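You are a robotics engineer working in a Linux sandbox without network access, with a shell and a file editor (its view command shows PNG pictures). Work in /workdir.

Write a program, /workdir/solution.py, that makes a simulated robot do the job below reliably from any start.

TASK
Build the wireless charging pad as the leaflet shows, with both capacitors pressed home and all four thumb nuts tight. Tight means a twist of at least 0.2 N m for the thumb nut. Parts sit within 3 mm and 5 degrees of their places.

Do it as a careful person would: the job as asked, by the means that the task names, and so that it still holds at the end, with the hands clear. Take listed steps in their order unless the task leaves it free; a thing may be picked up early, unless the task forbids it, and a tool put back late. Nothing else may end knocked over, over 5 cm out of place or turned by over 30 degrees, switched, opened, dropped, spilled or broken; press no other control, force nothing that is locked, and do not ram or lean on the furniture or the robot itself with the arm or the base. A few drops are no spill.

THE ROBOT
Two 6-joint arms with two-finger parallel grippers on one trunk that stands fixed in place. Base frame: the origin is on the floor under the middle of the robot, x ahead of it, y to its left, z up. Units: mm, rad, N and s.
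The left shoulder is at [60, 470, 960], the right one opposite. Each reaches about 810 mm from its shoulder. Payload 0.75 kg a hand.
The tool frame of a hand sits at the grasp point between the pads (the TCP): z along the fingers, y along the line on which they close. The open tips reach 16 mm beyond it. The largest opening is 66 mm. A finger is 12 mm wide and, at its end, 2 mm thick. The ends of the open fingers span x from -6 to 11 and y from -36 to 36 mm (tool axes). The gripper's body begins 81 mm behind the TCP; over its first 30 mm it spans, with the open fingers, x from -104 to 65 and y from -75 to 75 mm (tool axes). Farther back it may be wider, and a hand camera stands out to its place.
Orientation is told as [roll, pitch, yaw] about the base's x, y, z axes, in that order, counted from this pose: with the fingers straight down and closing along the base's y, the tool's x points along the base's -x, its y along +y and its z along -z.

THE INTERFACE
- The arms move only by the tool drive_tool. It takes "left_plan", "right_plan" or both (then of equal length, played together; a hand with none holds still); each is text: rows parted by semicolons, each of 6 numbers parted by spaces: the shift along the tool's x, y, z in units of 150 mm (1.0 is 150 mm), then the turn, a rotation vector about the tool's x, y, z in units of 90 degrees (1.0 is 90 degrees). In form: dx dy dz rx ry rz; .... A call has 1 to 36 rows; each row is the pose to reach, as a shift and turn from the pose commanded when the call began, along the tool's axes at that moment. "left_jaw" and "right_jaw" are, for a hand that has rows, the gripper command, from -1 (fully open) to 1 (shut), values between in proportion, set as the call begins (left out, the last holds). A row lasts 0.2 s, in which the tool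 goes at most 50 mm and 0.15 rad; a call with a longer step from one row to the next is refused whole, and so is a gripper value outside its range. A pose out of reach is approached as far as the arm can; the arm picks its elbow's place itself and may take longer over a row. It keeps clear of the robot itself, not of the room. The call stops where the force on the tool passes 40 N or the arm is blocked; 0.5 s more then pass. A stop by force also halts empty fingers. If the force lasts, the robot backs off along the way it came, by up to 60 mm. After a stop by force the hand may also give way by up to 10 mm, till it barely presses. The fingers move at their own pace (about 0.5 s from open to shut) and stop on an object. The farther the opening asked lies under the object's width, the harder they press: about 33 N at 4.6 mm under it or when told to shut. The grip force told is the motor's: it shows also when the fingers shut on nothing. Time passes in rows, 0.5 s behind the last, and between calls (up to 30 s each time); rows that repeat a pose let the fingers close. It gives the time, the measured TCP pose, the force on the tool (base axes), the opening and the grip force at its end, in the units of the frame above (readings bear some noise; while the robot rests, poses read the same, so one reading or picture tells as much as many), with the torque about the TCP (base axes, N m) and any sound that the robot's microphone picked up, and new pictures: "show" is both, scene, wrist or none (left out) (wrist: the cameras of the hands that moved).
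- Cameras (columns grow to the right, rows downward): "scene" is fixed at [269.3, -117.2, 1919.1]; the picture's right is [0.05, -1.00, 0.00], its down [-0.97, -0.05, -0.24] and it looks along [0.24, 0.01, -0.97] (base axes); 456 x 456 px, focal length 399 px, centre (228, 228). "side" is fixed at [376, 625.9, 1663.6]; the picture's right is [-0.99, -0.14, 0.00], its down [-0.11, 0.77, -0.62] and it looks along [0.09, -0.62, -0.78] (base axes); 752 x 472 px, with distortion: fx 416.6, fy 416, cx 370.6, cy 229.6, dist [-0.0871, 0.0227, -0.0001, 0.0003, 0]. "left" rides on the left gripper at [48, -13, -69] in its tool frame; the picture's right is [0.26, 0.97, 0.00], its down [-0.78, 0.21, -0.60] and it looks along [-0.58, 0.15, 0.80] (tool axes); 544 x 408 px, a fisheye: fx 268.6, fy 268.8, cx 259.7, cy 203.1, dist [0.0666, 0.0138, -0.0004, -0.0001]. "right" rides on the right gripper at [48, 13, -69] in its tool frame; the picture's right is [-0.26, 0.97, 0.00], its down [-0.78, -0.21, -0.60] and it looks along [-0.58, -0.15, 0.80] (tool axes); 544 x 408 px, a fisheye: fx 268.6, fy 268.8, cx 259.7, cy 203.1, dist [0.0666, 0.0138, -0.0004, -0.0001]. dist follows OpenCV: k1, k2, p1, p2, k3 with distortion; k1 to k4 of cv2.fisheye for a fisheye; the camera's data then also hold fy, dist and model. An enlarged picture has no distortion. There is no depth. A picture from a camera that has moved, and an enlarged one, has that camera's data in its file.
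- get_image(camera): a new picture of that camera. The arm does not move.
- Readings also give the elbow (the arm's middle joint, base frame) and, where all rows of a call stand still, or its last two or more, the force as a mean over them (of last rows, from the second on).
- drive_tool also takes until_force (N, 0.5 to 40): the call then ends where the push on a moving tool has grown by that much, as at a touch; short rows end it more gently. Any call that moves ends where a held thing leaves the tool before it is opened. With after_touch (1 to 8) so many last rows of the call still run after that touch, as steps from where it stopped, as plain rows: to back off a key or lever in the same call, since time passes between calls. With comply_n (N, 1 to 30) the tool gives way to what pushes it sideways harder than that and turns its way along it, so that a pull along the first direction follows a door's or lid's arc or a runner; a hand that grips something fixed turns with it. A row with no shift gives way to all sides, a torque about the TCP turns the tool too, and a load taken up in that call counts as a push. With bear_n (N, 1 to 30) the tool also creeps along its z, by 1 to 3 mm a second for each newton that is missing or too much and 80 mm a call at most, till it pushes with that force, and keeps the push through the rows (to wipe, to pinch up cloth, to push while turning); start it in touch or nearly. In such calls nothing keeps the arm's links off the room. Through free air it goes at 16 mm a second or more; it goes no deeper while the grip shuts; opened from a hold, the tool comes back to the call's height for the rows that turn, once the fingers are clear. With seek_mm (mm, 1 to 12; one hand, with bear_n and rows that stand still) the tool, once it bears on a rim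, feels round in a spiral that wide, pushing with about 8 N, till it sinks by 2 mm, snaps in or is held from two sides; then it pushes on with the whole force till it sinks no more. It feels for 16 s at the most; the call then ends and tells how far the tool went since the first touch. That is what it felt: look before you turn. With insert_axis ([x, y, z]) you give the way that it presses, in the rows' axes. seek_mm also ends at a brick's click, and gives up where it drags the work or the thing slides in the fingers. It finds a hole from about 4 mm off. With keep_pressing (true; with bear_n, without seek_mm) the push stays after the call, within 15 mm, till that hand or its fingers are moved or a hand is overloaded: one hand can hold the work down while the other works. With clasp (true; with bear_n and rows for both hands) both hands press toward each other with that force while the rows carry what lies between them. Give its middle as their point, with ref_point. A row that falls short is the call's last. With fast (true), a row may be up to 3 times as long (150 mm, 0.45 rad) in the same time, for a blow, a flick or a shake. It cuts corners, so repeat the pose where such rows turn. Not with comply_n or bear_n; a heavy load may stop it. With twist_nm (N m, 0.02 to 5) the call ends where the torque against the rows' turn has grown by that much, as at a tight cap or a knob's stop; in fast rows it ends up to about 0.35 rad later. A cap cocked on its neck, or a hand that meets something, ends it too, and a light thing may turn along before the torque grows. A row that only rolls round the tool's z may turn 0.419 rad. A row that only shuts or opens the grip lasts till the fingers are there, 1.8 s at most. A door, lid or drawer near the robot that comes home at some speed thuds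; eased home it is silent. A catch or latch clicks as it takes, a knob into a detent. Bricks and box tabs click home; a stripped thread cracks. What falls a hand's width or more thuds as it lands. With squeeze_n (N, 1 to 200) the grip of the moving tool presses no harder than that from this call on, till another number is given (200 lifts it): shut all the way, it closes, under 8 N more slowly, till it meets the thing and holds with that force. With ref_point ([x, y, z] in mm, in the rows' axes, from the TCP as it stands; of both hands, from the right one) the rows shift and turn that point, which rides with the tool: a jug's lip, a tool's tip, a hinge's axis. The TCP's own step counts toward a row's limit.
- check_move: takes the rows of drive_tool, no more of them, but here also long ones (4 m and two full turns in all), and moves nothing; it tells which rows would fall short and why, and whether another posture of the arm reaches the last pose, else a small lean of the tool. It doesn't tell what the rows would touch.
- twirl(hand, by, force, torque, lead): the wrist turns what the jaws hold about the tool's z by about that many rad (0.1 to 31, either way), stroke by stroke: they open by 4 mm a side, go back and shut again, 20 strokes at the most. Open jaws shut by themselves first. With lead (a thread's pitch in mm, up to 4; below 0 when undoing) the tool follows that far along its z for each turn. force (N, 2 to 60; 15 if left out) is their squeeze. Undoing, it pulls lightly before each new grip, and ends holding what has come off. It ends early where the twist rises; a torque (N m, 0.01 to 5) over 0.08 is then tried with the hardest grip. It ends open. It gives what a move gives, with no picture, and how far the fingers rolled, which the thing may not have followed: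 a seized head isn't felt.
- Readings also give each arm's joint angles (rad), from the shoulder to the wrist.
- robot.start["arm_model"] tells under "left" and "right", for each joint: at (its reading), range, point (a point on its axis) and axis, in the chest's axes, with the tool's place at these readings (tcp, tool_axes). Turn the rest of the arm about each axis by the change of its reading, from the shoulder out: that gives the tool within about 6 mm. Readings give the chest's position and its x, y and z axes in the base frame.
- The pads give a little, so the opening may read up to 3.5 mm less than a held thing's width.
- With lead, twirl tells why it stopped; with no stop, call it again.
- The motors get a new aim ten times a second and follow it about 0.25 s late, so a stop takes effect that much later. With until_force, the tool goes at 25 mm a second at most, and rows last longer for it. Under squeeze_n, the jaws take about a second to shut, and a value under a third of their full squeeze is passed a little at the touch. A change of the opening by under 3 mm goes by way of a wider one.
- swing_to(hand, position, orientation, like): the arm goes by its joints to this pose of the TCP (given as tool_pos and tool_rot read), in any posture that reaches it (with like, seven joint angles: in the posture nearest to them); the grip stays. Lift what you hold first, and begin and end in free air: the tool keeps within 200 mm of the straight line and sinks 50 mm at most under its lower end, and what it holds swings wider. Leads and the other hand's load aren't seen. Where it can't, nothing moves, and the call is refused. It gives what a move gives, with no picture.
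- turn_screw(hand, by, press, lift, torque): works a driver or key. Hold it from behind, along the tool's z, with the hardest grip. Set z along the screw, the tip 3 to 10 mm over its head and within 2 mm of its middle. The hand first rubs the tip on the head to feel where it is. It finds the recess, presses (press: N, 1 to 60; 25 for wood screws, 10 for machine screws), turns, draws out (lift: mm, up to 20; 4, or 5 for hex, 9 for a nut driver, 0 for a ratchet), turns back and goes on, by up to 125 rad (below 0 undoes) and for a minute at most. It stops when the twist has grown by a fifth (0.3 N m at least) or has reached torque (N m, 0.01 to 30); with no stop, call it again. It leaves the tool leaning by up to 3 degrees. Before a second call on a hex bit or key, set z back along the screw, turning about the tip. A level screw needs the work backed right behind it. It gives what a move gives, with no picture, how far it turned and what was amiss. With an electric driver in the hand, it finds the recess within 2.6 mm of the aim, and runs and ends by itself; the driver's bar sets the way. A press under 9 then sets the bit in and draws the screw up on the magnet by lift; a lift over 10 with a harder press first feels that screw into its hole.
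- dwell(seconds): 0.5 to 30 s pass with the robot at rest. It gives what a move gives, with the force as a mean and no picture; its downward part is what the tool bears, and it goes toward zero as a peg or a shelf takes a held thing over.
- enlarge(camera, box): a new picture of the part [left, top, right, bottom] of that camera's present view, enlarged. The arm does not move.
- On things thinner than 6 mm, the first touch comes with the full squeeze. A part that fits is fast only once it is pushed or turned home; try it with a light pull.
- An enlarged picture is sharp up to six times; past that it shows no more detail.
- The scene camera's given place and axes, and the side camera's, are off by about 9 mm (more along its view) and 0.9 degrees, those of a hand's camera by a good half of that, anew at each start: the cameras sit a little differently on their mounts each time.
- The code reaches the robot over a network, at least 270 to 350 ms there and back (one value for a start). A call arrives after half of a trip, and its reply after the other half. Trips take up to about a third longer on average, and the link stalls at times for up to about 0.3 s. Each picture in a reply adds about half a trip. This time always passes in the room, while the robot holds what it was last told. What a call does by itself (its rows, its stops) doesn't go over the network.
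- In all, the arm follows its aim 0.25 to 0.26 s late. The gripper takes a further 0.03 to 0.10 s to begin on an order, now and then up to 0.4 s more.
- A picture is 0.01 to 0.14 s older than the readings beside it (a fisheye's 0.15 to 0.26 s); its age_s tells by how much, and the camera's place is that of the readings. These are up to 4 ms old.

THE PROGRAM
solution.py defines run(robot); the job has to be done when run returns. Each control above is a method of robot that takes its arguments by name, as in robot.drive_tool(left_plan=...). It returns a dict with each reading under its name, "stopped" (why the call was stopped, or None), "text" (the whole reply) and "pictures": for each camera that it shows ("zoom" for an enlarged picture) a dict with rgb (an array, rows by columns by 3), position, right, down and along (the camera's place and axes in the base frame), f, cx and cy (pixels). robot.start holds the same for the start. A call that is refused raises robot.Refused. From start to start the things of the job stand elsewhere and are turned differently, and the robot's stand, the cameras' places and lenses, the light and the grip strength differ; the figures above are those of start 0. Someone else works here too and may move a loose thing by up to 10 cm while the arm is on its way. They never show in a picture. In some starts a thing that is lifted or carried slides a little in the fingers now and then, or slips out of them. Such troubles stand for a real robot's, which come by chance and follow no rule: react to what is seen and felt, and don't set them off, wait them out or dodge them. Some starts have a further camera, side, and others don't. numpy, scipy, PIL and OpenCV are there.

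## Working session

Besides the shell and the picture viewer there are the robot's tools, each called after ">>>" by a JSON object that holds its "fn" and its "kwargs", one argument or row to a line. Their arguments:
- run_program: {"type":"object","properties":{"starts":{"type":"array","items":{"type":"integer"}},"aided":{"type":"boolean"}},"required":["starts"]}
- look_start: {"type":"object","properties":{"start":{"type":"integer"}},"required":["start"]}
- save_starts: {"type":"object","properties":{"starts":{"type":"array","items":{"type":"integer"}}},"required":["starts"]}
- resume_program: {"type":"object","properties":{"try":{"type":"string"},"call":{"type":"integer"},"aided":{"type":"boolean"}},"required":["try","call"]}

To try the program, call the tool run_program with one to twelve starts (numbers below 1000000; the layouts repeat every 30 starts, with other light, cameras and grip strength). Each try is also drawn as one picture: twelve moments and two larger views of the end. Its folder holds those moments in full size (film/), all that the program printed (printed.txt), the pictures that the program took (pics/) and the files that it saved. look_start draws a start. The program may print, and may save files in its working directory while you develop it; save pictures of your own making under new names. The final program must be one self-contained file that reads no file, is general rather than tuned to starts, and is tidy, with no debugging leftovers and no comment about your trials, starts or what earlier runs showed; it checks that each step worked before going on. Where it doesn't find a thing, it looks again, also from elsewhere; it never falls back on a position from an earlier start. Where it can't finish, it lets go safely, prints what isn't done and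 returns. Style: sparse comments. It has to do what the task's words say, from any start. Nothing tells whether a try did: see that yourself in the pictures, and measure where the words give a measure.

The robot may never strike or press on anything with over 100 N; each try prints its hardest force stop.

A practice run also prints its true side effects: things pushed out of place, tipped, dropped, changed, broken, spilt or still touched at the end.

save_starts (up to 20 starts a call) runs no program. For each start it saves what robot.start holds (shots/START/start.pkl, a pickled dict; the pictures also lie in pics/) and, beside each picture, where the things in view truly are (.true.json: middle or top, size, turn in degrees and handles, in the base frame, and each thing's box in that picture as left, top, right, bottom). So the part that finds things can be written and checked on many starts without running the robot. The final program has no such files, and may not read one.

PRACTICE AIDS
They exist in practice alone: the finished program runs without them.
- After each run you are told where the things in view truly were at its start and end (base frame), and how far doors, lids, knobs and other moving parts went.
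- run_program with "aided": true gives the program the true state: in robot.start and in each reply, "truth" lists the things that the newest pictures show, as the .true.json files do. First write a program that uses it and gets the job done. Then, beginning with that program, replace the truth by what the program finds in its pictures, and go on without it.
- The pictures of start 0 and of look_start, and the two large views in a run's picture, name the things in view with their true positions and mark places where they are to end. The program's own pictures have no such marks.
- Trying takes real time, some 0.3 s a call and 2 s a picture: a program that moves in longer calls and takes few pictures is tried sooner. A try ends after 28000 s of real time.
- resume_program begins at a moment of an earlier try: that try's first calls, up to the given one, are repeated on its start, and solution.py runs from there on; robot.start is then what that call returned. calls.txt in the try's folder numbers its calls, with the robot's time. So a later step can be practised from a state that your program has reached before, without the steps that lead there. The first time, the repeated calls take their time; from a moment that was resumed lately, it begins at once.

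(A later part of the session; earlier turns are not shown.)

View /workdir/v/a.png

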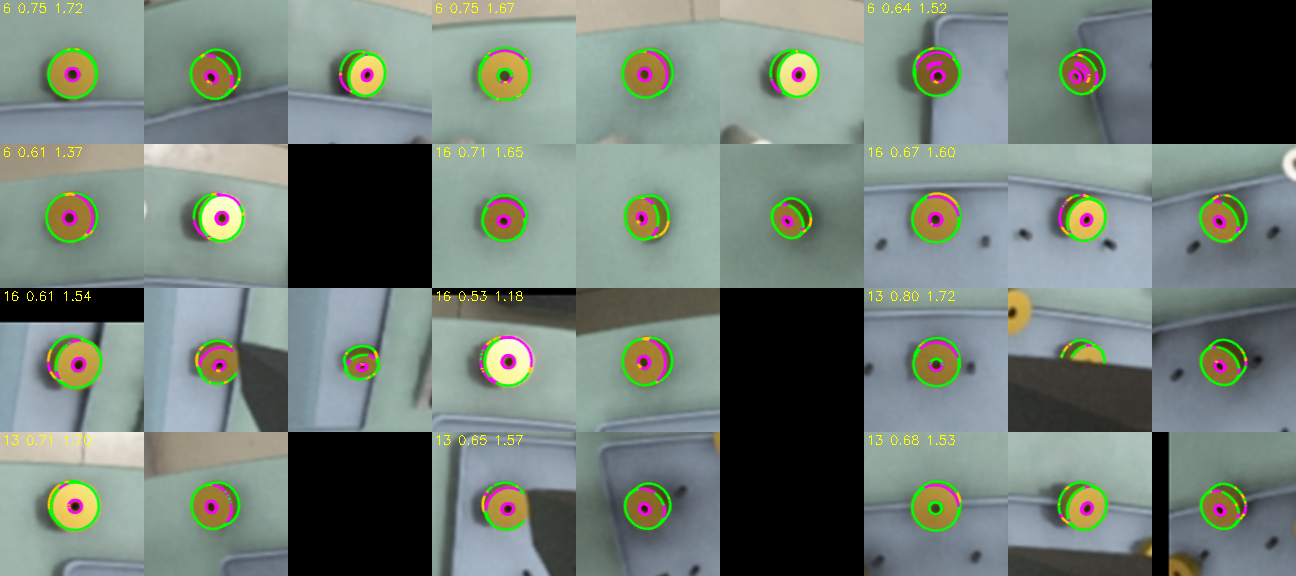

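```bash
cd /workdir; ls; wc -l src/*; cat build.sh; cat src/10_arm.py
```

```text
build.sh
c1.py
c2.py
c3.py
c4.py
d1.py
d2.py
d3.py
e1.py
e2.py
e3.py
e4.py
e5.py
e6.py
e7.py
e8.py
e9.py
f1.py
f2.py
f3.py
g1.py
g2.py
g3.py
geo.py
h1.py
kin.py
m1.py
mont.py
off.py
old
p0.py
p1.py
p2.py
p3.py
pics
pl.py
q1.py
q2.py
q3.py
q4.py
runs
s1.py
s2.py
s3.py
s4.py
shots
solution.py
src
start0
t.py
v
x7.py
xlib.py
  340 src/10_arm.py
  286 src/20_sight.py
  134 src/30_parts.py
   62 src/35_relief.py
   87 src/40_find.py
  241 src/45_detect.py
  151 src/50_plan.py
   94 src/55_bench.py
   32 src/dev.py
 1427 total
#!/bin/bash
cat "$@" > /workdir/solution.py
"""Builds the wireless charging pad. Units: mm, rad, N."""
import copy
import itertools

import cv2
import numpy as np
from scipy import ndimage
from scipy.optimize import least_squares, linear_sum_assignment
from scipy.spatial.transform import Rotation

PI = np.pi
DEG = PI / 180
UP = np.array([0., 0., 1.])
BENCH = 740.


class Trouble(Exception):
    """A step did not work out."""


# ---------------------------------------------------------------- rigid motions

def rot_x(a):
    c, s = np.cos(a), np.sin(a)
    return np.array([[1, 0, 0], [0, c, -s], [0, s, c]])


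def rot_y(a):
    c, s = np.cos(a), np.sin(a)
    return np.array([[c, 0, s], [0, 1, 0], [-s, 0, c]])


def rot_z(a):
    c, s = np.cos(a), np.sin(a)
    return np.array([[c, -s, 0], [s, c, 0], [0, 0, 1]])


def rot_exp(v):
    return cv2.Rodrigues(np.array(v, float))[0]


def rot_log(R):
    v = np.array([R[2, 1] - R[1, 2], R[0, 2] - R[2, 0], R[1, 0] - R[0, 1]]) / 2
    sine, cosine = norm(v), (R[0, 0] + R[1, 1] + R[2, 2] - 1) / 2
    if cosine < -.9:
        return Rotation.from_matrix(R[:3, :3]).as_rotvec()
    return v * (np.arctan2(sine, cosine) / sine if sine > 1e-9 else 1)


def pose(p=(0, 0, 0), R=None):
    T = np.eye(4)
    T[:3, 3] = p
    if R is not None:
        T[:3, :3] = R
    return T


def flat(x, y, z, yaw=0.):
    return pose((x, y, z), rot_z(yaw))


def inv(T):
    return pose(-T[:3, :3].T @ T[:3, 3], T[:3, :3].T)


def apply(T, P):
    return np.asarray(P, float) @ T[:3, :3].T + T[:3, 3]


def shifted(T, d):
    return pose(T[:3, 3] + d, T[:3, :3])


def raised(T, dz):
    return shifted(T, UP * dz)


def nudged(T, step):
    return pose(T[:3, 3] + step[:3], rot_exp(step[3:]) @ T[:3, :3])


def difference(T, start):
    return np.r_[T[:3, 3] - start[:3, 3], rot_log(T @ inv(start))]


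def mean_pose(poses):
    return nudged(poses[0], np.mean([difference(T, poses[0]) for T in poses], 0))


def yaw_of(T):
    return np.arctan2(T[1, 0], T[0, 0])


def tilt_of(T):
    return np.arccos(np.clip(T[2, 2], -1, 1))


def wrap(a, period=2 * PI):
    return (a + period / 2) % period - period / 2


def norm(v):
    return float(np.linalg.norm(v))


def unit(v):
    return v / np.maximum(np.linalg.norm(v, axis=-1, keepdims=True), 1e-9)


def gap(A, B):
    return norm(A[:2, 3] - B[:2, 3])


# ---------------------------------------------------------------- arm kinematics

SHOULDER = {'left': np.array([60., 470., 960.]), 'right': np.array([60., -470., 960.])}
UPPER, FORE, HAND = 305.85, 300., 199.7
DOWN = np.diag([-1., 1., -1.])
FLANGE = np.array([[0., 0., 1.], [0., 1., 0.], [-1., 0., 0.]])
STIFFNESS = np.array([30., 100., 82., 11., 30., 10.]) * 1000


def chain(side, q):
    """The tool's pose, and a point on each joint's axis with that axis."""
    A0 = rot_z(q[0])
    A1 = A0 @ rot_y(q[1])
    A2 = A1 @ rot_y(q[2])
    A3 = A2 @ rot_x(q[3])
    A4 = A3 @ rot_y(q[4])
    s = SHOULDER[side]
    e = s + UPPER * A1[:, 0]
    w = e + FORE * A2[:, 0]
    T = pose(w + HAND * A4[:, 0], A4 @ rot_x(q[5]) @ FLANGE)
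    return T, np.array([s, s, e, w, w, w]), np.array([UP, A0[:, 1], A0[:, 1], A2[:, 0], A3[:, 1], A4[:, 0]])


def fk(side, q):
    return chain(side, q)[0]


def jacobian(side, q):
    T, points, axes = chain(side, q)
    return np.vstack([np.cross(axes, T[:3, 3] - points).T, axes.T])


def ik(side, T):
    """The joint angles for a pose of the tool, or for an array of poses."""
    x, y, z = np.moveaxis(T[..., :3, 3] - HAND * T[..., :3, 2] - SHOULDER[side], -1, 0)
    bend = np.arccos(np.clip((x * x + y * y + z * z - UPPER ** 2 - FORE ** 2) / (2 * UPPER * FORE), -1, 1))
    waist = np.arctan2(y, x)
    lift = -np.arctan2(z, np.hypot(x, y)) - np.arctan2(FORE * np.sin(bend), UPPER + FORE * np.cos(bend))
    cw, sw, cp, sp = np.cos(waist), np.sin(waist), np.cos(lift + bend), np.sin(lift + bend)
    forearm = np.stack([cw * cp, sw * cp, -sp, -sw, cw, 0 * cw, cw * sp, sw * sp, cp], -1).reshape(np.shape(x) + (3, 3))
    M = forearm @ T[..., :3, :3] @ FLANGE.T
    return np.stack([waist, lift, bend, np.arctan2(M[..., 1, 0], -M[..., 2, 0]),
                     np.arccos(np.clip(M[..., 0, 0], -1, 1)), np.arctan2(M[..., 0, 1], M[..., 0, 2])], -1)


def tool_at(p, yaw=0., lean=0., cant=0.):
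    """Fingers down, turned by yaw; lean swings the tips away from the camera's side, cant along the jaws."""
    return pose(p, rot_z(yaw) @ rot_y(-lean) @ rot_x(cant) @ DOWN)


def weight_on(side, q):
    """The arm's own weight as each joint bears it, in rough proportion."""
    T, _, axes = chain(side, q)
    hand = axes @ np.cross(T[:3, 2], -UP)
    a, b = np.cos(q[1]), np.cos(q[1] + q[2])
    return np.array([0, .65 * a + .34 * b + .12 * hand[1], b, hand[3], hand[4], 0])


def between(side, A, B):
    """A straight way from A to B on which the wrist rolls within its range."""
    def split(T):
        q = ik(side, T)
        M = rot_z(-q[0]) @ T[:3, :3] @ DOWN
        axis = np.cross(UP, M[:, 2])
        swing = unit(axis) * tilt_of(M)
        roll = yaw_of(rot_exp(-swing) @ M)
        roll += 2 * PI * np.round((-q[5] - roll) / (2 * PI))
        return np.r_[T[:3, 3], swing, q[0], roll]

    a, b = split(A), split(B)

    def at(t):
        v = a + (b - a) * t
        return pose(v[:3], rot_z(v[6]) @ rot_exp(v[3:6]) @ rot_z(v[7]) @ DOWN)

    turn = np.hypot(abs(b[6] + b[7] - a[6] - a[7]), norm(b[3:6] - a[3:6]) + abs(b[6] - a[6]) * max(norm(a[3:6]), norm(b[3:6])))
    return at, norm(b[:3] - a[:3]), turn


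def paced(length, turn, step, ease=True):
    """Shares of a way at which its rows lie; the last ones are short."""
    size = max(length, turn * step / .125, 1e-6)
    steps, last = [], 2.5 if ease else step
    while sum(steps) < size:
        steps.append(min(last, step))
        last *= 2.2
    if ease and len(steps) > 4:
        steps.append(steps[-1] / 3)
    return np.cumsum(steps[::-1]) / sum(steps)


class Arm:
    """One soft arm. Its aims are set off by each joint's sag and friction, so that it stops where it is meant to."""

    SAG = np.array([0, 26., 11.9, 7.3, 7.3, 0]) / 1000
    PLAY = np.array([4.2, 13., 8.5, 2.4, 2., 4.8]) / 1000
    STILL = np.array([.5, .6, .8, 1.2, 1.5, 2.]) / 1000

    def __init__(self, robot, side):
        self.robot, self.side = robot, side
        self.offset, self.root = np.zeros(6), np.eye(4)
        self.trim = np.zeros((2, 6))
        self.load = 0.
        self.jaw = 66.
        self.mounts = []
        self.note(robot.start)
        self.mount = self.told_mount
        self.aim = self.read.copy()
        self.synced = False

    def note(self, reply):
        side = self.side
        self.reply = reply
        turn = Rotation.from_euler('xyz', reply[side + '_tool_rot']).as_matrix()
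        self.read = pose(reply[side + '_tool_pos'], turn @ DOWN)
        self.force = np.array(reply[side + '_wrist_force'], float)
        self.moment = np.array(reply[side + '_moment'], float)
        self.width = float(reply[side + '_gripper_width'])
        self.picture = (reply.get('pictures') or {}).get(side)
        if self.picture is not None:
            if len(self.mounts) < 10:
                self.mounts.append(inv(self.read) @ camera_pose(self.picture))
                self.told_mount = mean_pose(self.mounts)
            self.read = camera_pose(self.picture) @ inv(self.told_mount)
        self.q = ik(side, self.read)

    @property
    def tool(self):
        return self.root @ fk(self.side, self.q + self.offset)

    def joints_for(self, T):
        return ik(self.side, inv(self.root) @ T) - self.offset

    def aim_for(self, q, way, push=None):
        force = -UP * self.load - (0 if push is None else push)
        sag = self.SAG * weight_on(self.side, q) + jacobian(self.side, q)[:3].T @ force / STIFFNESS
        trim = self.trim.mean(0) + way * (self.trim[0] - self.trim[1]) / 2
        return q - sag + way * self.PLAY + trim

    def aims_along(self, poses, push=None):
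        q = [self.q] + [self.joints_for(T) for T in poses]
        way, turned, aims = np.zeros(6), self.q.copy(), []
        for k in range(1, len(q)):
            moved = np.abs(q[k] - turned) > self.STILL
            way = np.where(moved, np.sign(q[k] - turned), way)
            turned = np.where(moved, q[k], turned)
            aims.append(fk(self.side, self.aim_for(q[k], way, push)))
        self.way, self.goal = way, q[-1]
        return aims

    def rows_for(self, aims):
        rows = []
        for T in aims:
            D = inv(self.aim) @ T
            rows.append(' '.join('%.6f' % v for v in np.r_[D[:3, 3] / 150, rot_log(D) / (PI / 2)]))
        return '; '.join(rows)

    def learn(self):
        goal = fk(self.side, self.goal)
        miss = np.r_[goal[:3, 3] - self.read[:3, 3], .3 * rot_log(goal @ inv(self.read))]
        short = np.clip(np.linalg.solve(jacobian(self.side, self.q), miss), -.02, .02)
        self.trim += np.array([self.way > 0, self.way < 0]) * .45 * short + (self.way != 0) * .2 * short
        self.trim -= .1 * (self.trim - self.trim.mean(0))

    def sync(self):
        """Makes the commanded pose a known one. Needs free air."""
        T = fk(self.side, self.aim_for(self.q, np.zeros(6)))
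        turn = Rotation.from_matrix(T[:3, :3] @ DOWN).as_euler('xyz')
        self.note(self.robot.swing_to(hand=self.side, position=T[:3, 3].tolist(), orientation=turn.tolist()))
        self.aim, self.synced = T, True

    def drive(self, aims, jaw=None, look=False, **options):
        aims = close_steps(self.aim, aims)
        for k in range(0, len(aims), 36):
            part = aims[k:k + 36]
            call = {self.side + '_plan': self.rows_for(part), **options}
            if jaw is not None:
                call[self.side + '_jaw'] = float(np.clip(1 - jaw / 33, -1, 1))
                self.jaw = jaw
            if look and k + 36 >= len(aims):
                call['show'] = 'wrist'
            self.note(self.robot.drive_tool(**call))
            self.aim = part[-1]
            if self.reply['stopped']:
                self.aim, self.synced = fk(self.side, self.aim_for(self.q, np.zeros(6))), False
                break
        return self.reply['stopped']

    def way_through(self, goals, step):
        poses, start = [], self.tool
        for k, goal in enumerate(goals):
            at, length, turn = between(self.side, start, goal)
            poses += [at(t) for t in paced(length, turn, step, k == len(goals) - 1)]
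            start = goal
        return poses

    def move(self, *goals, step=36., free=True, hold=0, **options):
        aims = self.aims_along(self.way_through(goals, step))
        stopped = self.drive(aims + aims[-1:] * hold, **options)
        if free and not stopped:
            self.learn()
        return stopped

    def settle(self, goal, tolerance=.7, tries=5, **options):
        for _ in range(tries):
            now = self.tool
            turn = norm(rot_log(goal @ inv(now)))
            if norm(goal[:3, 3] - now[:3, 3]) < tolerance and turn < .012:
                return True
            self.move(goal if turn > .007 else pose(goal[:3, 3], now[:3, :3]), **options)
        return False


def close_steps(start, aims):
    """Splits rows that are longer than a row may be."""
    out = []
    for T in aims:
        d, w = T[:3, 3] - start[:3, 3], rot_log(T @ inv(start))
        n = int(max(norm(d) / 49, norm(w) / .147)) + 1
        out += [pose(start[:3, 3] + d * k / n, rot_exp(w * k / n) @ start[:3, :3]) for k in range(1, n)] + [T]
        start = T
    return out


def camera_pose(picture):
    axes = np.array([picture['right'], picture['down'], picture['along']], float).T
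    return pose(picture['position'], Rotation.from_matrix(axes).as_matrix())
```

```bash
cd /workdir; cat src/20_sight.py
```

```text
# ---------------------------------------------------------------- shapes

# Colour as the cameras show it, and how much its brightness varies.
LOOKS = {
    'ground': ((130, 160, 160), .3), 'plate': ((150, 150, 148), .5), 'black': ((35, 35, 35), .4),
    'ferrite': ((85, 83, 83), .35), 'white': ((235, 228, 212), .25), 'steel': ((165, 168, 165), .6),
    'gold': ((170, 120, 25), .4), 'red': ((185, 50, 45), .3), 'beige': ((222, 208, 155), .25),
    'copper': ((170, 90, 50), .3), 'hole': ((65, 62, 55), .4), 'eyelet': ((125, 122, 110), .3),
    'finger': ((48, 48, 47), .4), 'tint': ((105, 145, 150), .1), 'tray': ((125, 148, 180), .3),
    'mat': ((122, 160, 142), .2), 'pink': ((220, 168, 172), .3), 'floor': ((205, 190, 165), .7),
    'unknown': ((1, 1, 1), 99.)}
LOOK_INDEX = {name: k for k, name in enumerate(LOOKS)}
OPPONENT = np.array([[1 / 3, 1 / 3, 1 / 3], [1, -1, 0], [0, -1, 1]], np.float32)
LOOK_TONE = np.log(np.array([v[0] for v in LOOKS.values()]) + 12.) @ OPPONENT.T
LOOK_SPREAD = np.array([v[1] for v in LOOKS.values()])


def block(look, x, y, z, top=None):
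    """A box between the given bounds; top gives other bounds in x and y for its upper face."""
    def ring(x, y, z):
        return [[x[0], y[0], z], [x[1], y[0], z], [x[1], y[1], z], [x[0], y[1], z]]
    return look, np.array([ring(x, y, z[0]), ring(*(top or (x, y)), z[1])], float)


def rod(look, x, y, *levels, sides=20):
    """A round, convex solid through the given (radius, height) levels."""
    a = (np.arange(sides) + .5) * 2 * PI / sides
    grow = 2 / (1 + np.cos(PI / sides))
    return look, np.array([np.c_[x + grow * r * np.cos(a), y + grow * r * np.sin(a), np.full(sides, z)] for r, z in levels])


def disc(look, x, y, radius, z, sides=16):
    return rod(look, x, y, (radius, z - .01), (radius, z + .01), sides=sides)


def placed(T, solids):
    return [(look, apply(T, rings)) for look, rings in solids]


class Shape:
    """Convex solids, each a stack of rings, with sample points along their edges."""

    def __init__(self, solids, spacing=2.):
        self.solids = solids
        self.corners = np.vstack([rings.reshape(-1, 3) for _, rings in solids])
        self.radius = np.linalg.norm(self.corners, axis=1).max()
        self.planes, self.balls, edges, first = [], [], [], 0
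        for index, (_, rings) in enumerate(solids):
            k, n = rings.shape[:2]
            after, middle = np.roll(rings, -1, 1), rings.mean((0, 1))
            sides = np.cross(after[1:] - rings[:-1], rings[1:] - after[:-1]).reshape(-1, 3)
            ends = np.cross(rings - middle, after - middle).sum(1)[[0, -1]]
            on = np.vstack([(rings[:-1] + after[1:]).reshape(-1, 3) / 2, rings[[0, -1]].mean(1)])
            normals = unit(np.vstack([sides, ends]))
            normals *= np.sign(((on - middle) * normals).sum(1))[:, None]
            self.planes.append((normals, (normals * on).sum(1)))
            self.balls.append(np.r_[middle, np.linalg.norm(rings - middle, axis=2).max()])
            corner = first + np.arange(k * n).reshape(k, n)
            face = np.vstack([np.full(n, (k - 1) * n), np.arange((k - 1) * n).reshape(k - 1, n), np.full(n, (k - 1) * n + 1)])
            a, b = np.r_[corner.ravel(), corner[:-1].ravel()], np.r_[np.roll(corner, -1, 1).ravel(), corner[1:].ravel()]
            left, right = np.r_[face[:-1].ravel(), face[1:-1].ravel()], np.r_[face[1:].ravel(), np.roll(face[1:-1], 1, 1).ravel()]
            edges.append(np.c_[a, b, np.full(len(a), index), normals[left], normals[right]])
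            first += k * n
        edges, self.balls = np.vstack(edges), np.array(self.balls)
        self.looks = np.array([LOOK_INDEX[look] for look, _ in solids])
        ends = edges[:, :2].astype(int)
        length = np.linalg.norm(np.diff(self.corners[ends], axis=1)[:, 0], axis=1)
        count = np.where(length > .3, np.ceil(length / spacing / np.maximum(1, length / 60)), 0).astype(int)
        which = np.repeat(np.arange(len(edges)), count)
        self.ends, self.share = ends[which], np.concatenate([(np.arange(c) + .5) / c for c in count if c])[:, None]
        a, b = self.corners[self.ends[:, 0]], self.corners[self.ends[:, 1]]
        self.points, self.tangents = a + (b - a) * self.share, unit(b - a)
        self.owner, self.faces = edges[which, 2].astype(int), edges[which, 3:].reshape(-1, 2, 3)

    def hit(self, eye, rays, depth):
        """Yields, solid by solid, the rays that meet it sooner than their depth says, with its normals there. Updates the depths."""
        to = self.balls[:, :3] - eye
        near = to @ rays.T > np.sqrt(np.maximum((to ** 2).sum(1) - self.balls[:, 3] ** 2, 0))[:, None]
        near[(to ** 2).sum(1) < self.balls[:, 3] ** 2] = True
        for index in np.flatnonzero(near.any(1)):
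            normals, offsets = self.planes[index]
            some = np.flatnonzero(near[index])
            slope = normals @ rays[some].T + 1e-12
            t = (offsets - normals @ eye)[:, None] / slope
            entries = np.where(slope < 0, t, -np.inf)
            entry = entries.max(0)
            good = (entry < np.where(slope < 0, np.inf, t).min(0)) & (entry > 0) & (entry < depth[some])
            if good.any():
                depth[some[good]] = entry[good]
                yield index, some[good], normals[entries[:, good].argmax(0)]


# ---------------------------------------------------------------- pictures

def tone(rgb):
    """Brightness, red less green and blue less green, as logarithms."""
    return np.log(rgb + np.float32(12)) @ OPPONENT.T


class View:
    """A picture, the camera's pose, and the shapes (with their poses) that may hide things in it."""

    def __init__(self, picture, camera, others=(), gain=(1., 1., 1.)):
        self.rgb = cv2.GaussianBlur(np.ascontiguousarray(picture['rgb'], np.uint8), (0, 0), .6)
        self.camera, self.others, self.gain = camera, list(others), np.float32(gain)
        self.focal = np.array([picture['f'], picture.get('fy', picture['f'])], float)
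        self.centre = np.array([picture['cx'], picture['cy']], float)
        self.fisheye = picture.get('model') == 'fisheye'
        self.dist = np.r_[np.array(picture['dist'] if self.fisheye else [0.])[::-1], 1.]
        self.size = np.array(self.rgb.shape[1::-1])

    def among(self, shapes):
        view = copy.copy(self)
        view.others = self.others + list(shapes)
        return view

    @property
    def eye(self):
        return self.camera[:3, 3]

    def project(self, points):
        P = (points - self.eye) @ self.camera[:3, :3]
        r = np.hypot(P[..., 0], P[..., 1]) + 1e-9
        angle = np.minimum(np.arctan2(r, P[..., 2]), 1.5)
        out = angle * np.polyval(self.dist, angle ** 2) if self.fisheye else np.tan(angle)
        return P[..., :2] * (out / r)[..., None] * self.focal + self.centre

    def rays(self, pixels):
        p = (np.asarray(pixels, float) - self.centre) / self.focal
        r = np.hypot(p[..., 0], p[..., 1]) + 1e-9
        angles = np.linspace(0, 1.5, 400)
        angle = np.interp(r, angles * np.polyval(self.dist, angles ** 2), angles) if self.fisheye else np.arctan(r)
        return np.concatenate([p * (np.sin(angle) / r)[..., None], np.cos(angle)[..., None]], -1) @ self.camera[:3, :3].T

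    def inside(self, pixels, margin=3):
        return ((pixels > margin) & (pixels < self.size - 1 - margin)).all(-1) & (np.linalg.norm((pixels - self.centre) / self.focal, axis=-1) < 1.12)

    def sample(self, pixels):
        return cv2.remap(self.rgb, pixels.astype(np.float32), None, cv2.INTER_LINEAR, borderMode=cv2.BORDER_REPLICATE) * self.gain

    def colours(self, points, slack=6.):
        """The colours at a grid of points, and which of these are in the picture with nothing known before them."""
        pixels = self.project(points)
        low, high = (np.clip(v(pixels, (0, 1)), 0, self.size) for v in (np.min, np.max))
        step = 4. if (high - low).max() > 200 else 2.
        coarse = np.dstack(np.meshgrid(*(np.arange(a - step, b + 2 * step, step) for a, b in zip(low, high))))
        depth = np.minimum(self.cast(self.rays(coarse).reshape(-1, 3), self.others)[2], 9999).reshape(coarse.shape[:2])
        depth = cv2.remap(cv2.erode(np.float32(depth), np.ones((3, 3))), np.float32((pixels - low) / step + 1), None, cv2.INTER_NEAREST)
        return self.sample(pixels), self.inside(pixels) & (depth > np.linalg.norm(points - self.eye, axis=-1) - slack)

    def cast(self, rays, shapes):
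        """For each ray: which of the shapes it meets first, the solid, the distance, its look and how far that faces up."""
        n = len(rays)
        which, solid, depth = np.full(n, -1), np.full(n, -1), np.full(n, np.inf)
        look, facing = np.full(n, LOOK_INDEX['ground']), np.ones(n)
        middle = unit(rays.sum(0))
        cone = np.arccos(min((rays @ middle).min(initial=1), 1))
        for k, (shape, T) in enumerate(shapes):
            to = T[:3, 3] - self.eye
            if norm(to) > shape.radius and np.arccos(min(unit(to) @ middle, 1)) > cone + np.arcsin(shape.radius / norm(to)):
                continue
            for index, some, normals in shape.hit(apply(inv(T), self.eye), rays @ T[:3, :3], depth):
                which[some], solid[some], look[some], facing[some] = k, index, shape.looks[index], normals @ T[2, :3]
        return which, solid, depth, look, facing


class Outline:
    """The edges of a shape that a view should show, and the change of colour across each. Doubtful ones,
    between things of like colour, may go from light to dark either way."""

    def __init__(self, view, shape, T, limit=700, doubtful=False):
        self.view, self.shape = view, shape
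        sight = unit(shape.points - apply(inv(T), view.eye))
        front = np.einsum('nfk,nk->nf', shape.faces, sight) < 0
        crease = front.all(1) & ((shape.faces[:, 0] * shape.faces[:, 1]).sum(1) < .8)
        across = np.cross(shape.tangents, sight)
        some = np.flatnonzero((crease | (front[:, 0] != front[:, 1])) & (np.linalg.norm(across, axis=1) > .15))
        some = some[view.inside(view.project(apply(T, shape.points[some])))]
        points, across = apply(T, shape.points[some]), unit(across[some]) @ T[:3, :3].T
        distance = np.linalg.norm(points - view.eye, axis=1)
        offsets = np.array([-1, 1, -3, 3])[:, None, None] * across * (distance[:, None] * .8 / view.focal[0])
        rays = unit(points + offsets - view.eye).reshape(-1, 3)
        which, solid, depth, look, facing = (v.reshape(4, -1) for v in view.cast(rays, [(shape, T)] + view.others))
        seen = ((which[:2] == 0) & (solid[:2] == shape.owner[some])).any(0) & (depth[:2] > distance * .93).all(0)
        seen &= ~((which > 0) & (depth < distance * .97)).any(0)
        change = LOOK_TONE[look[1]] - LOOK_TONE[look[0]]
        change[:, 0] += .35 * (np.maximum(facing[1], 0) - np.maximum(facing[0], 0))
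        spread = np.where(look[0] == look[1], .22, np.hypot(LOOK_SPREAD[look[0]], LOOK_SPREAD[look[1]]))
        spread = np.c_[spread, np.full((len(some), 2), .09)]
        sure = np.linalg.norm(change / spread, axis=1) > 1.2
        plain = np.where(look[0] == look[1], sure & (LOOK_TONE[look[0], 0] > 4.3), sure | doubtful)
        keep = np.flatnonzero(seen & plain & (spread[:, 0] < 9))
        keep = keep[np.unique(np.linspace(0, len(keep) - 1, min(len(keep), limit)).astype(int))] if len(keep) else keep
        self.index, self.change, self.spread, self.sure = some[keep], change[keep], spread[keep], sure[keep]
        self.points, self.across = shape.points[self.index], across[keep] @ T[:3, :3]
        self.tangents, self.distance = shape.tangents[self.index], distance[keep]

    def __len__(self):
        return len(self.index)

    def agreement(self, found):
        wanted = self.change / self.spread
        size = np.linalg.norm(wanted, axis=1) + 1e-6
        match = (found / self.spread * wanted).sum(-1) / size
        sure = np.clip(match / (.5 * size), 0, 1) * (match / (np.linalg.norm(found / self.spread, axis=-1) + 1e-6)) ** 2
        if self.sure.all():
            return sure
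        off_colour = ((found - self.change)[..., 1:] ** 2).sum(-1)
        return np.where(self.sure, sure, .7 * np.minimum(np.abs(found[..., 0]) / .15, 1) * np.exp(-off_colour / .012))

    def scores(self, poses, width=2.):
        """A quick, rough measure of how well each of many poses suits the picture."""
        view, poses = self.view, np.array(poses)
        span = self.across * (self.distance * width / view.focal[0])[:, None]
        tones = []
        for side in (-1, 1):
            points = (self.points + side * span) @ poses[:, :3, :3].transpose(0, 2, 1) + poses[:, None, :3, 3]
            tones.append(tone(view.sample(view.project(points))))
        return self.agreement(tones[1] - tones[0]).mean(1)

    def search(self, T, reach):
        """Looks across each edge for the step in colour that suits it best."""
        view, points = self.view, apply(T, self.points)
        pixels = view.project(points)
        along = unit(view.project(points + .1 * self.tangents @ T[:3, :3].T) - pixels)
        normal = along[:, ::-1] * (1, -1)
        normal *= np.sign(((view.project(points + .1 * self.across @ T[:3, :3].T) - pixels) * normal).sum(1))[:, None]
        steps = np.arange(-np.ceil(reach) - 2.5, np.ceil(reach) + 2.6, .5)
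        line = pixels[:, None] + steps[:, None] * normal[:, None]
        colour = sum(view.sample(line + k * along[:, None]) for k in (-1, 0, 1)) / 3
        slope = np.linalg.norm(colour[:, 2:] - colour[:, :-2], axis=2)
        before, here, after = slope[:, 2:-4], slope[:, 3:-3], slope[:, 4:-2]
        tones = tone(colour)
        merit = self.agreement((tones[:, 7:-1] - tones[:, 1:-7]).transpose(1, 0, 2)).T
        merit *= (here >= before) & (here > after) & (here > 3)
        best = (merit * (1 + .2 * here / (here.max(1, keepdims=True) + 1)) / (1 + (steps[4:-4] / reach) ** 2)).argmax(1)
        pick = np.arange(len(best)), best
        fine = .25 * (after - before)[pick] / np.maximum((2 * here - before - after)[pick], 1e-6)
        self.normal, self.merit = normal, np.where(merit[pick] > .2, merit[pick], 0)
        self.found = pixels + normal * (steps[4:-4][best] + np.clip(fine, -.25, .25))[:, None]

    def errors(self, T):
        """Each edge's distance from what was found, and its slope by a shift and a turn of the shape."""
        points = apply(T, self.points)
        pixels = self.view.project(points + .05 * np.vstack([np.zeros(3), np.eye(3)])[:, None])
        slope = ((pixels[1:] - pixels[0]) * self.normal).sum(2).T / .05
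        return ((self.found - pixels[0]) * self.normal).sum(1), np.c_[slope, np.cross(points - T[:3, 3], slope)]


def grid(*axes):
    return np.array(list(itertools.product(*axes)), float)


def steps_to(limit, step):
    return np.arange(-(limit // step), limit // step + 1) * step


def belief(*spreads):
    """The weight of a guess at a pose that is good to the given shifts and turns."""
    return np.diag(1 / np.array(spreads, float) ** 2)


class Fit:
    """A shape's pose that suits the edges in some views; support is the share of them that was found."""

    def __init__(self, views, shape, guess, prior, reach=8., start=None, doubtful=False):
        T = guess if start is None else start
        self.pose, self.support, self.count, self.weight, self.outlines = T, 0., 0, prior, []
        for reaches in ([reach, reach * .7, reach * .45], [3., 2., 2.]):
            outlines = [o for o in (Outline(view, shape, T, doubtful=doubtful) for view in views) if len(o)]
            if sum(map(len, outlines)) < 8:
                return
            for width in np.maximum(reaches, 2.):
                for outline in outlines:
                    outline.search(T, width)
                merit = np.concatenate([o.merit for o in outlines])
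                for _ in range(3):
                    error, slope = (np.concatenate(v) for v in zip(*(o.errors(T) for o in outlines)))
                    trust = merit / (1 + (error / (.3 * width)) ** 2) ** 2
                    trust /= (1 + len(error) / 100) * (width / 4) ** 2
                    weight = slope.T @ (slope * trust[:, None]) + prior
                    T = nudged(T, np.linalg.solve(weight, slope.T @ (trust * error) - prior @ difference(T, guess)))
        self.pose, self.weight, self.outlines, self.count = T, weight, outlines, len(error)
        self.support = float(np.mean((merit > 0) * np.exp(-(error / 1.2) ** 2)))
```

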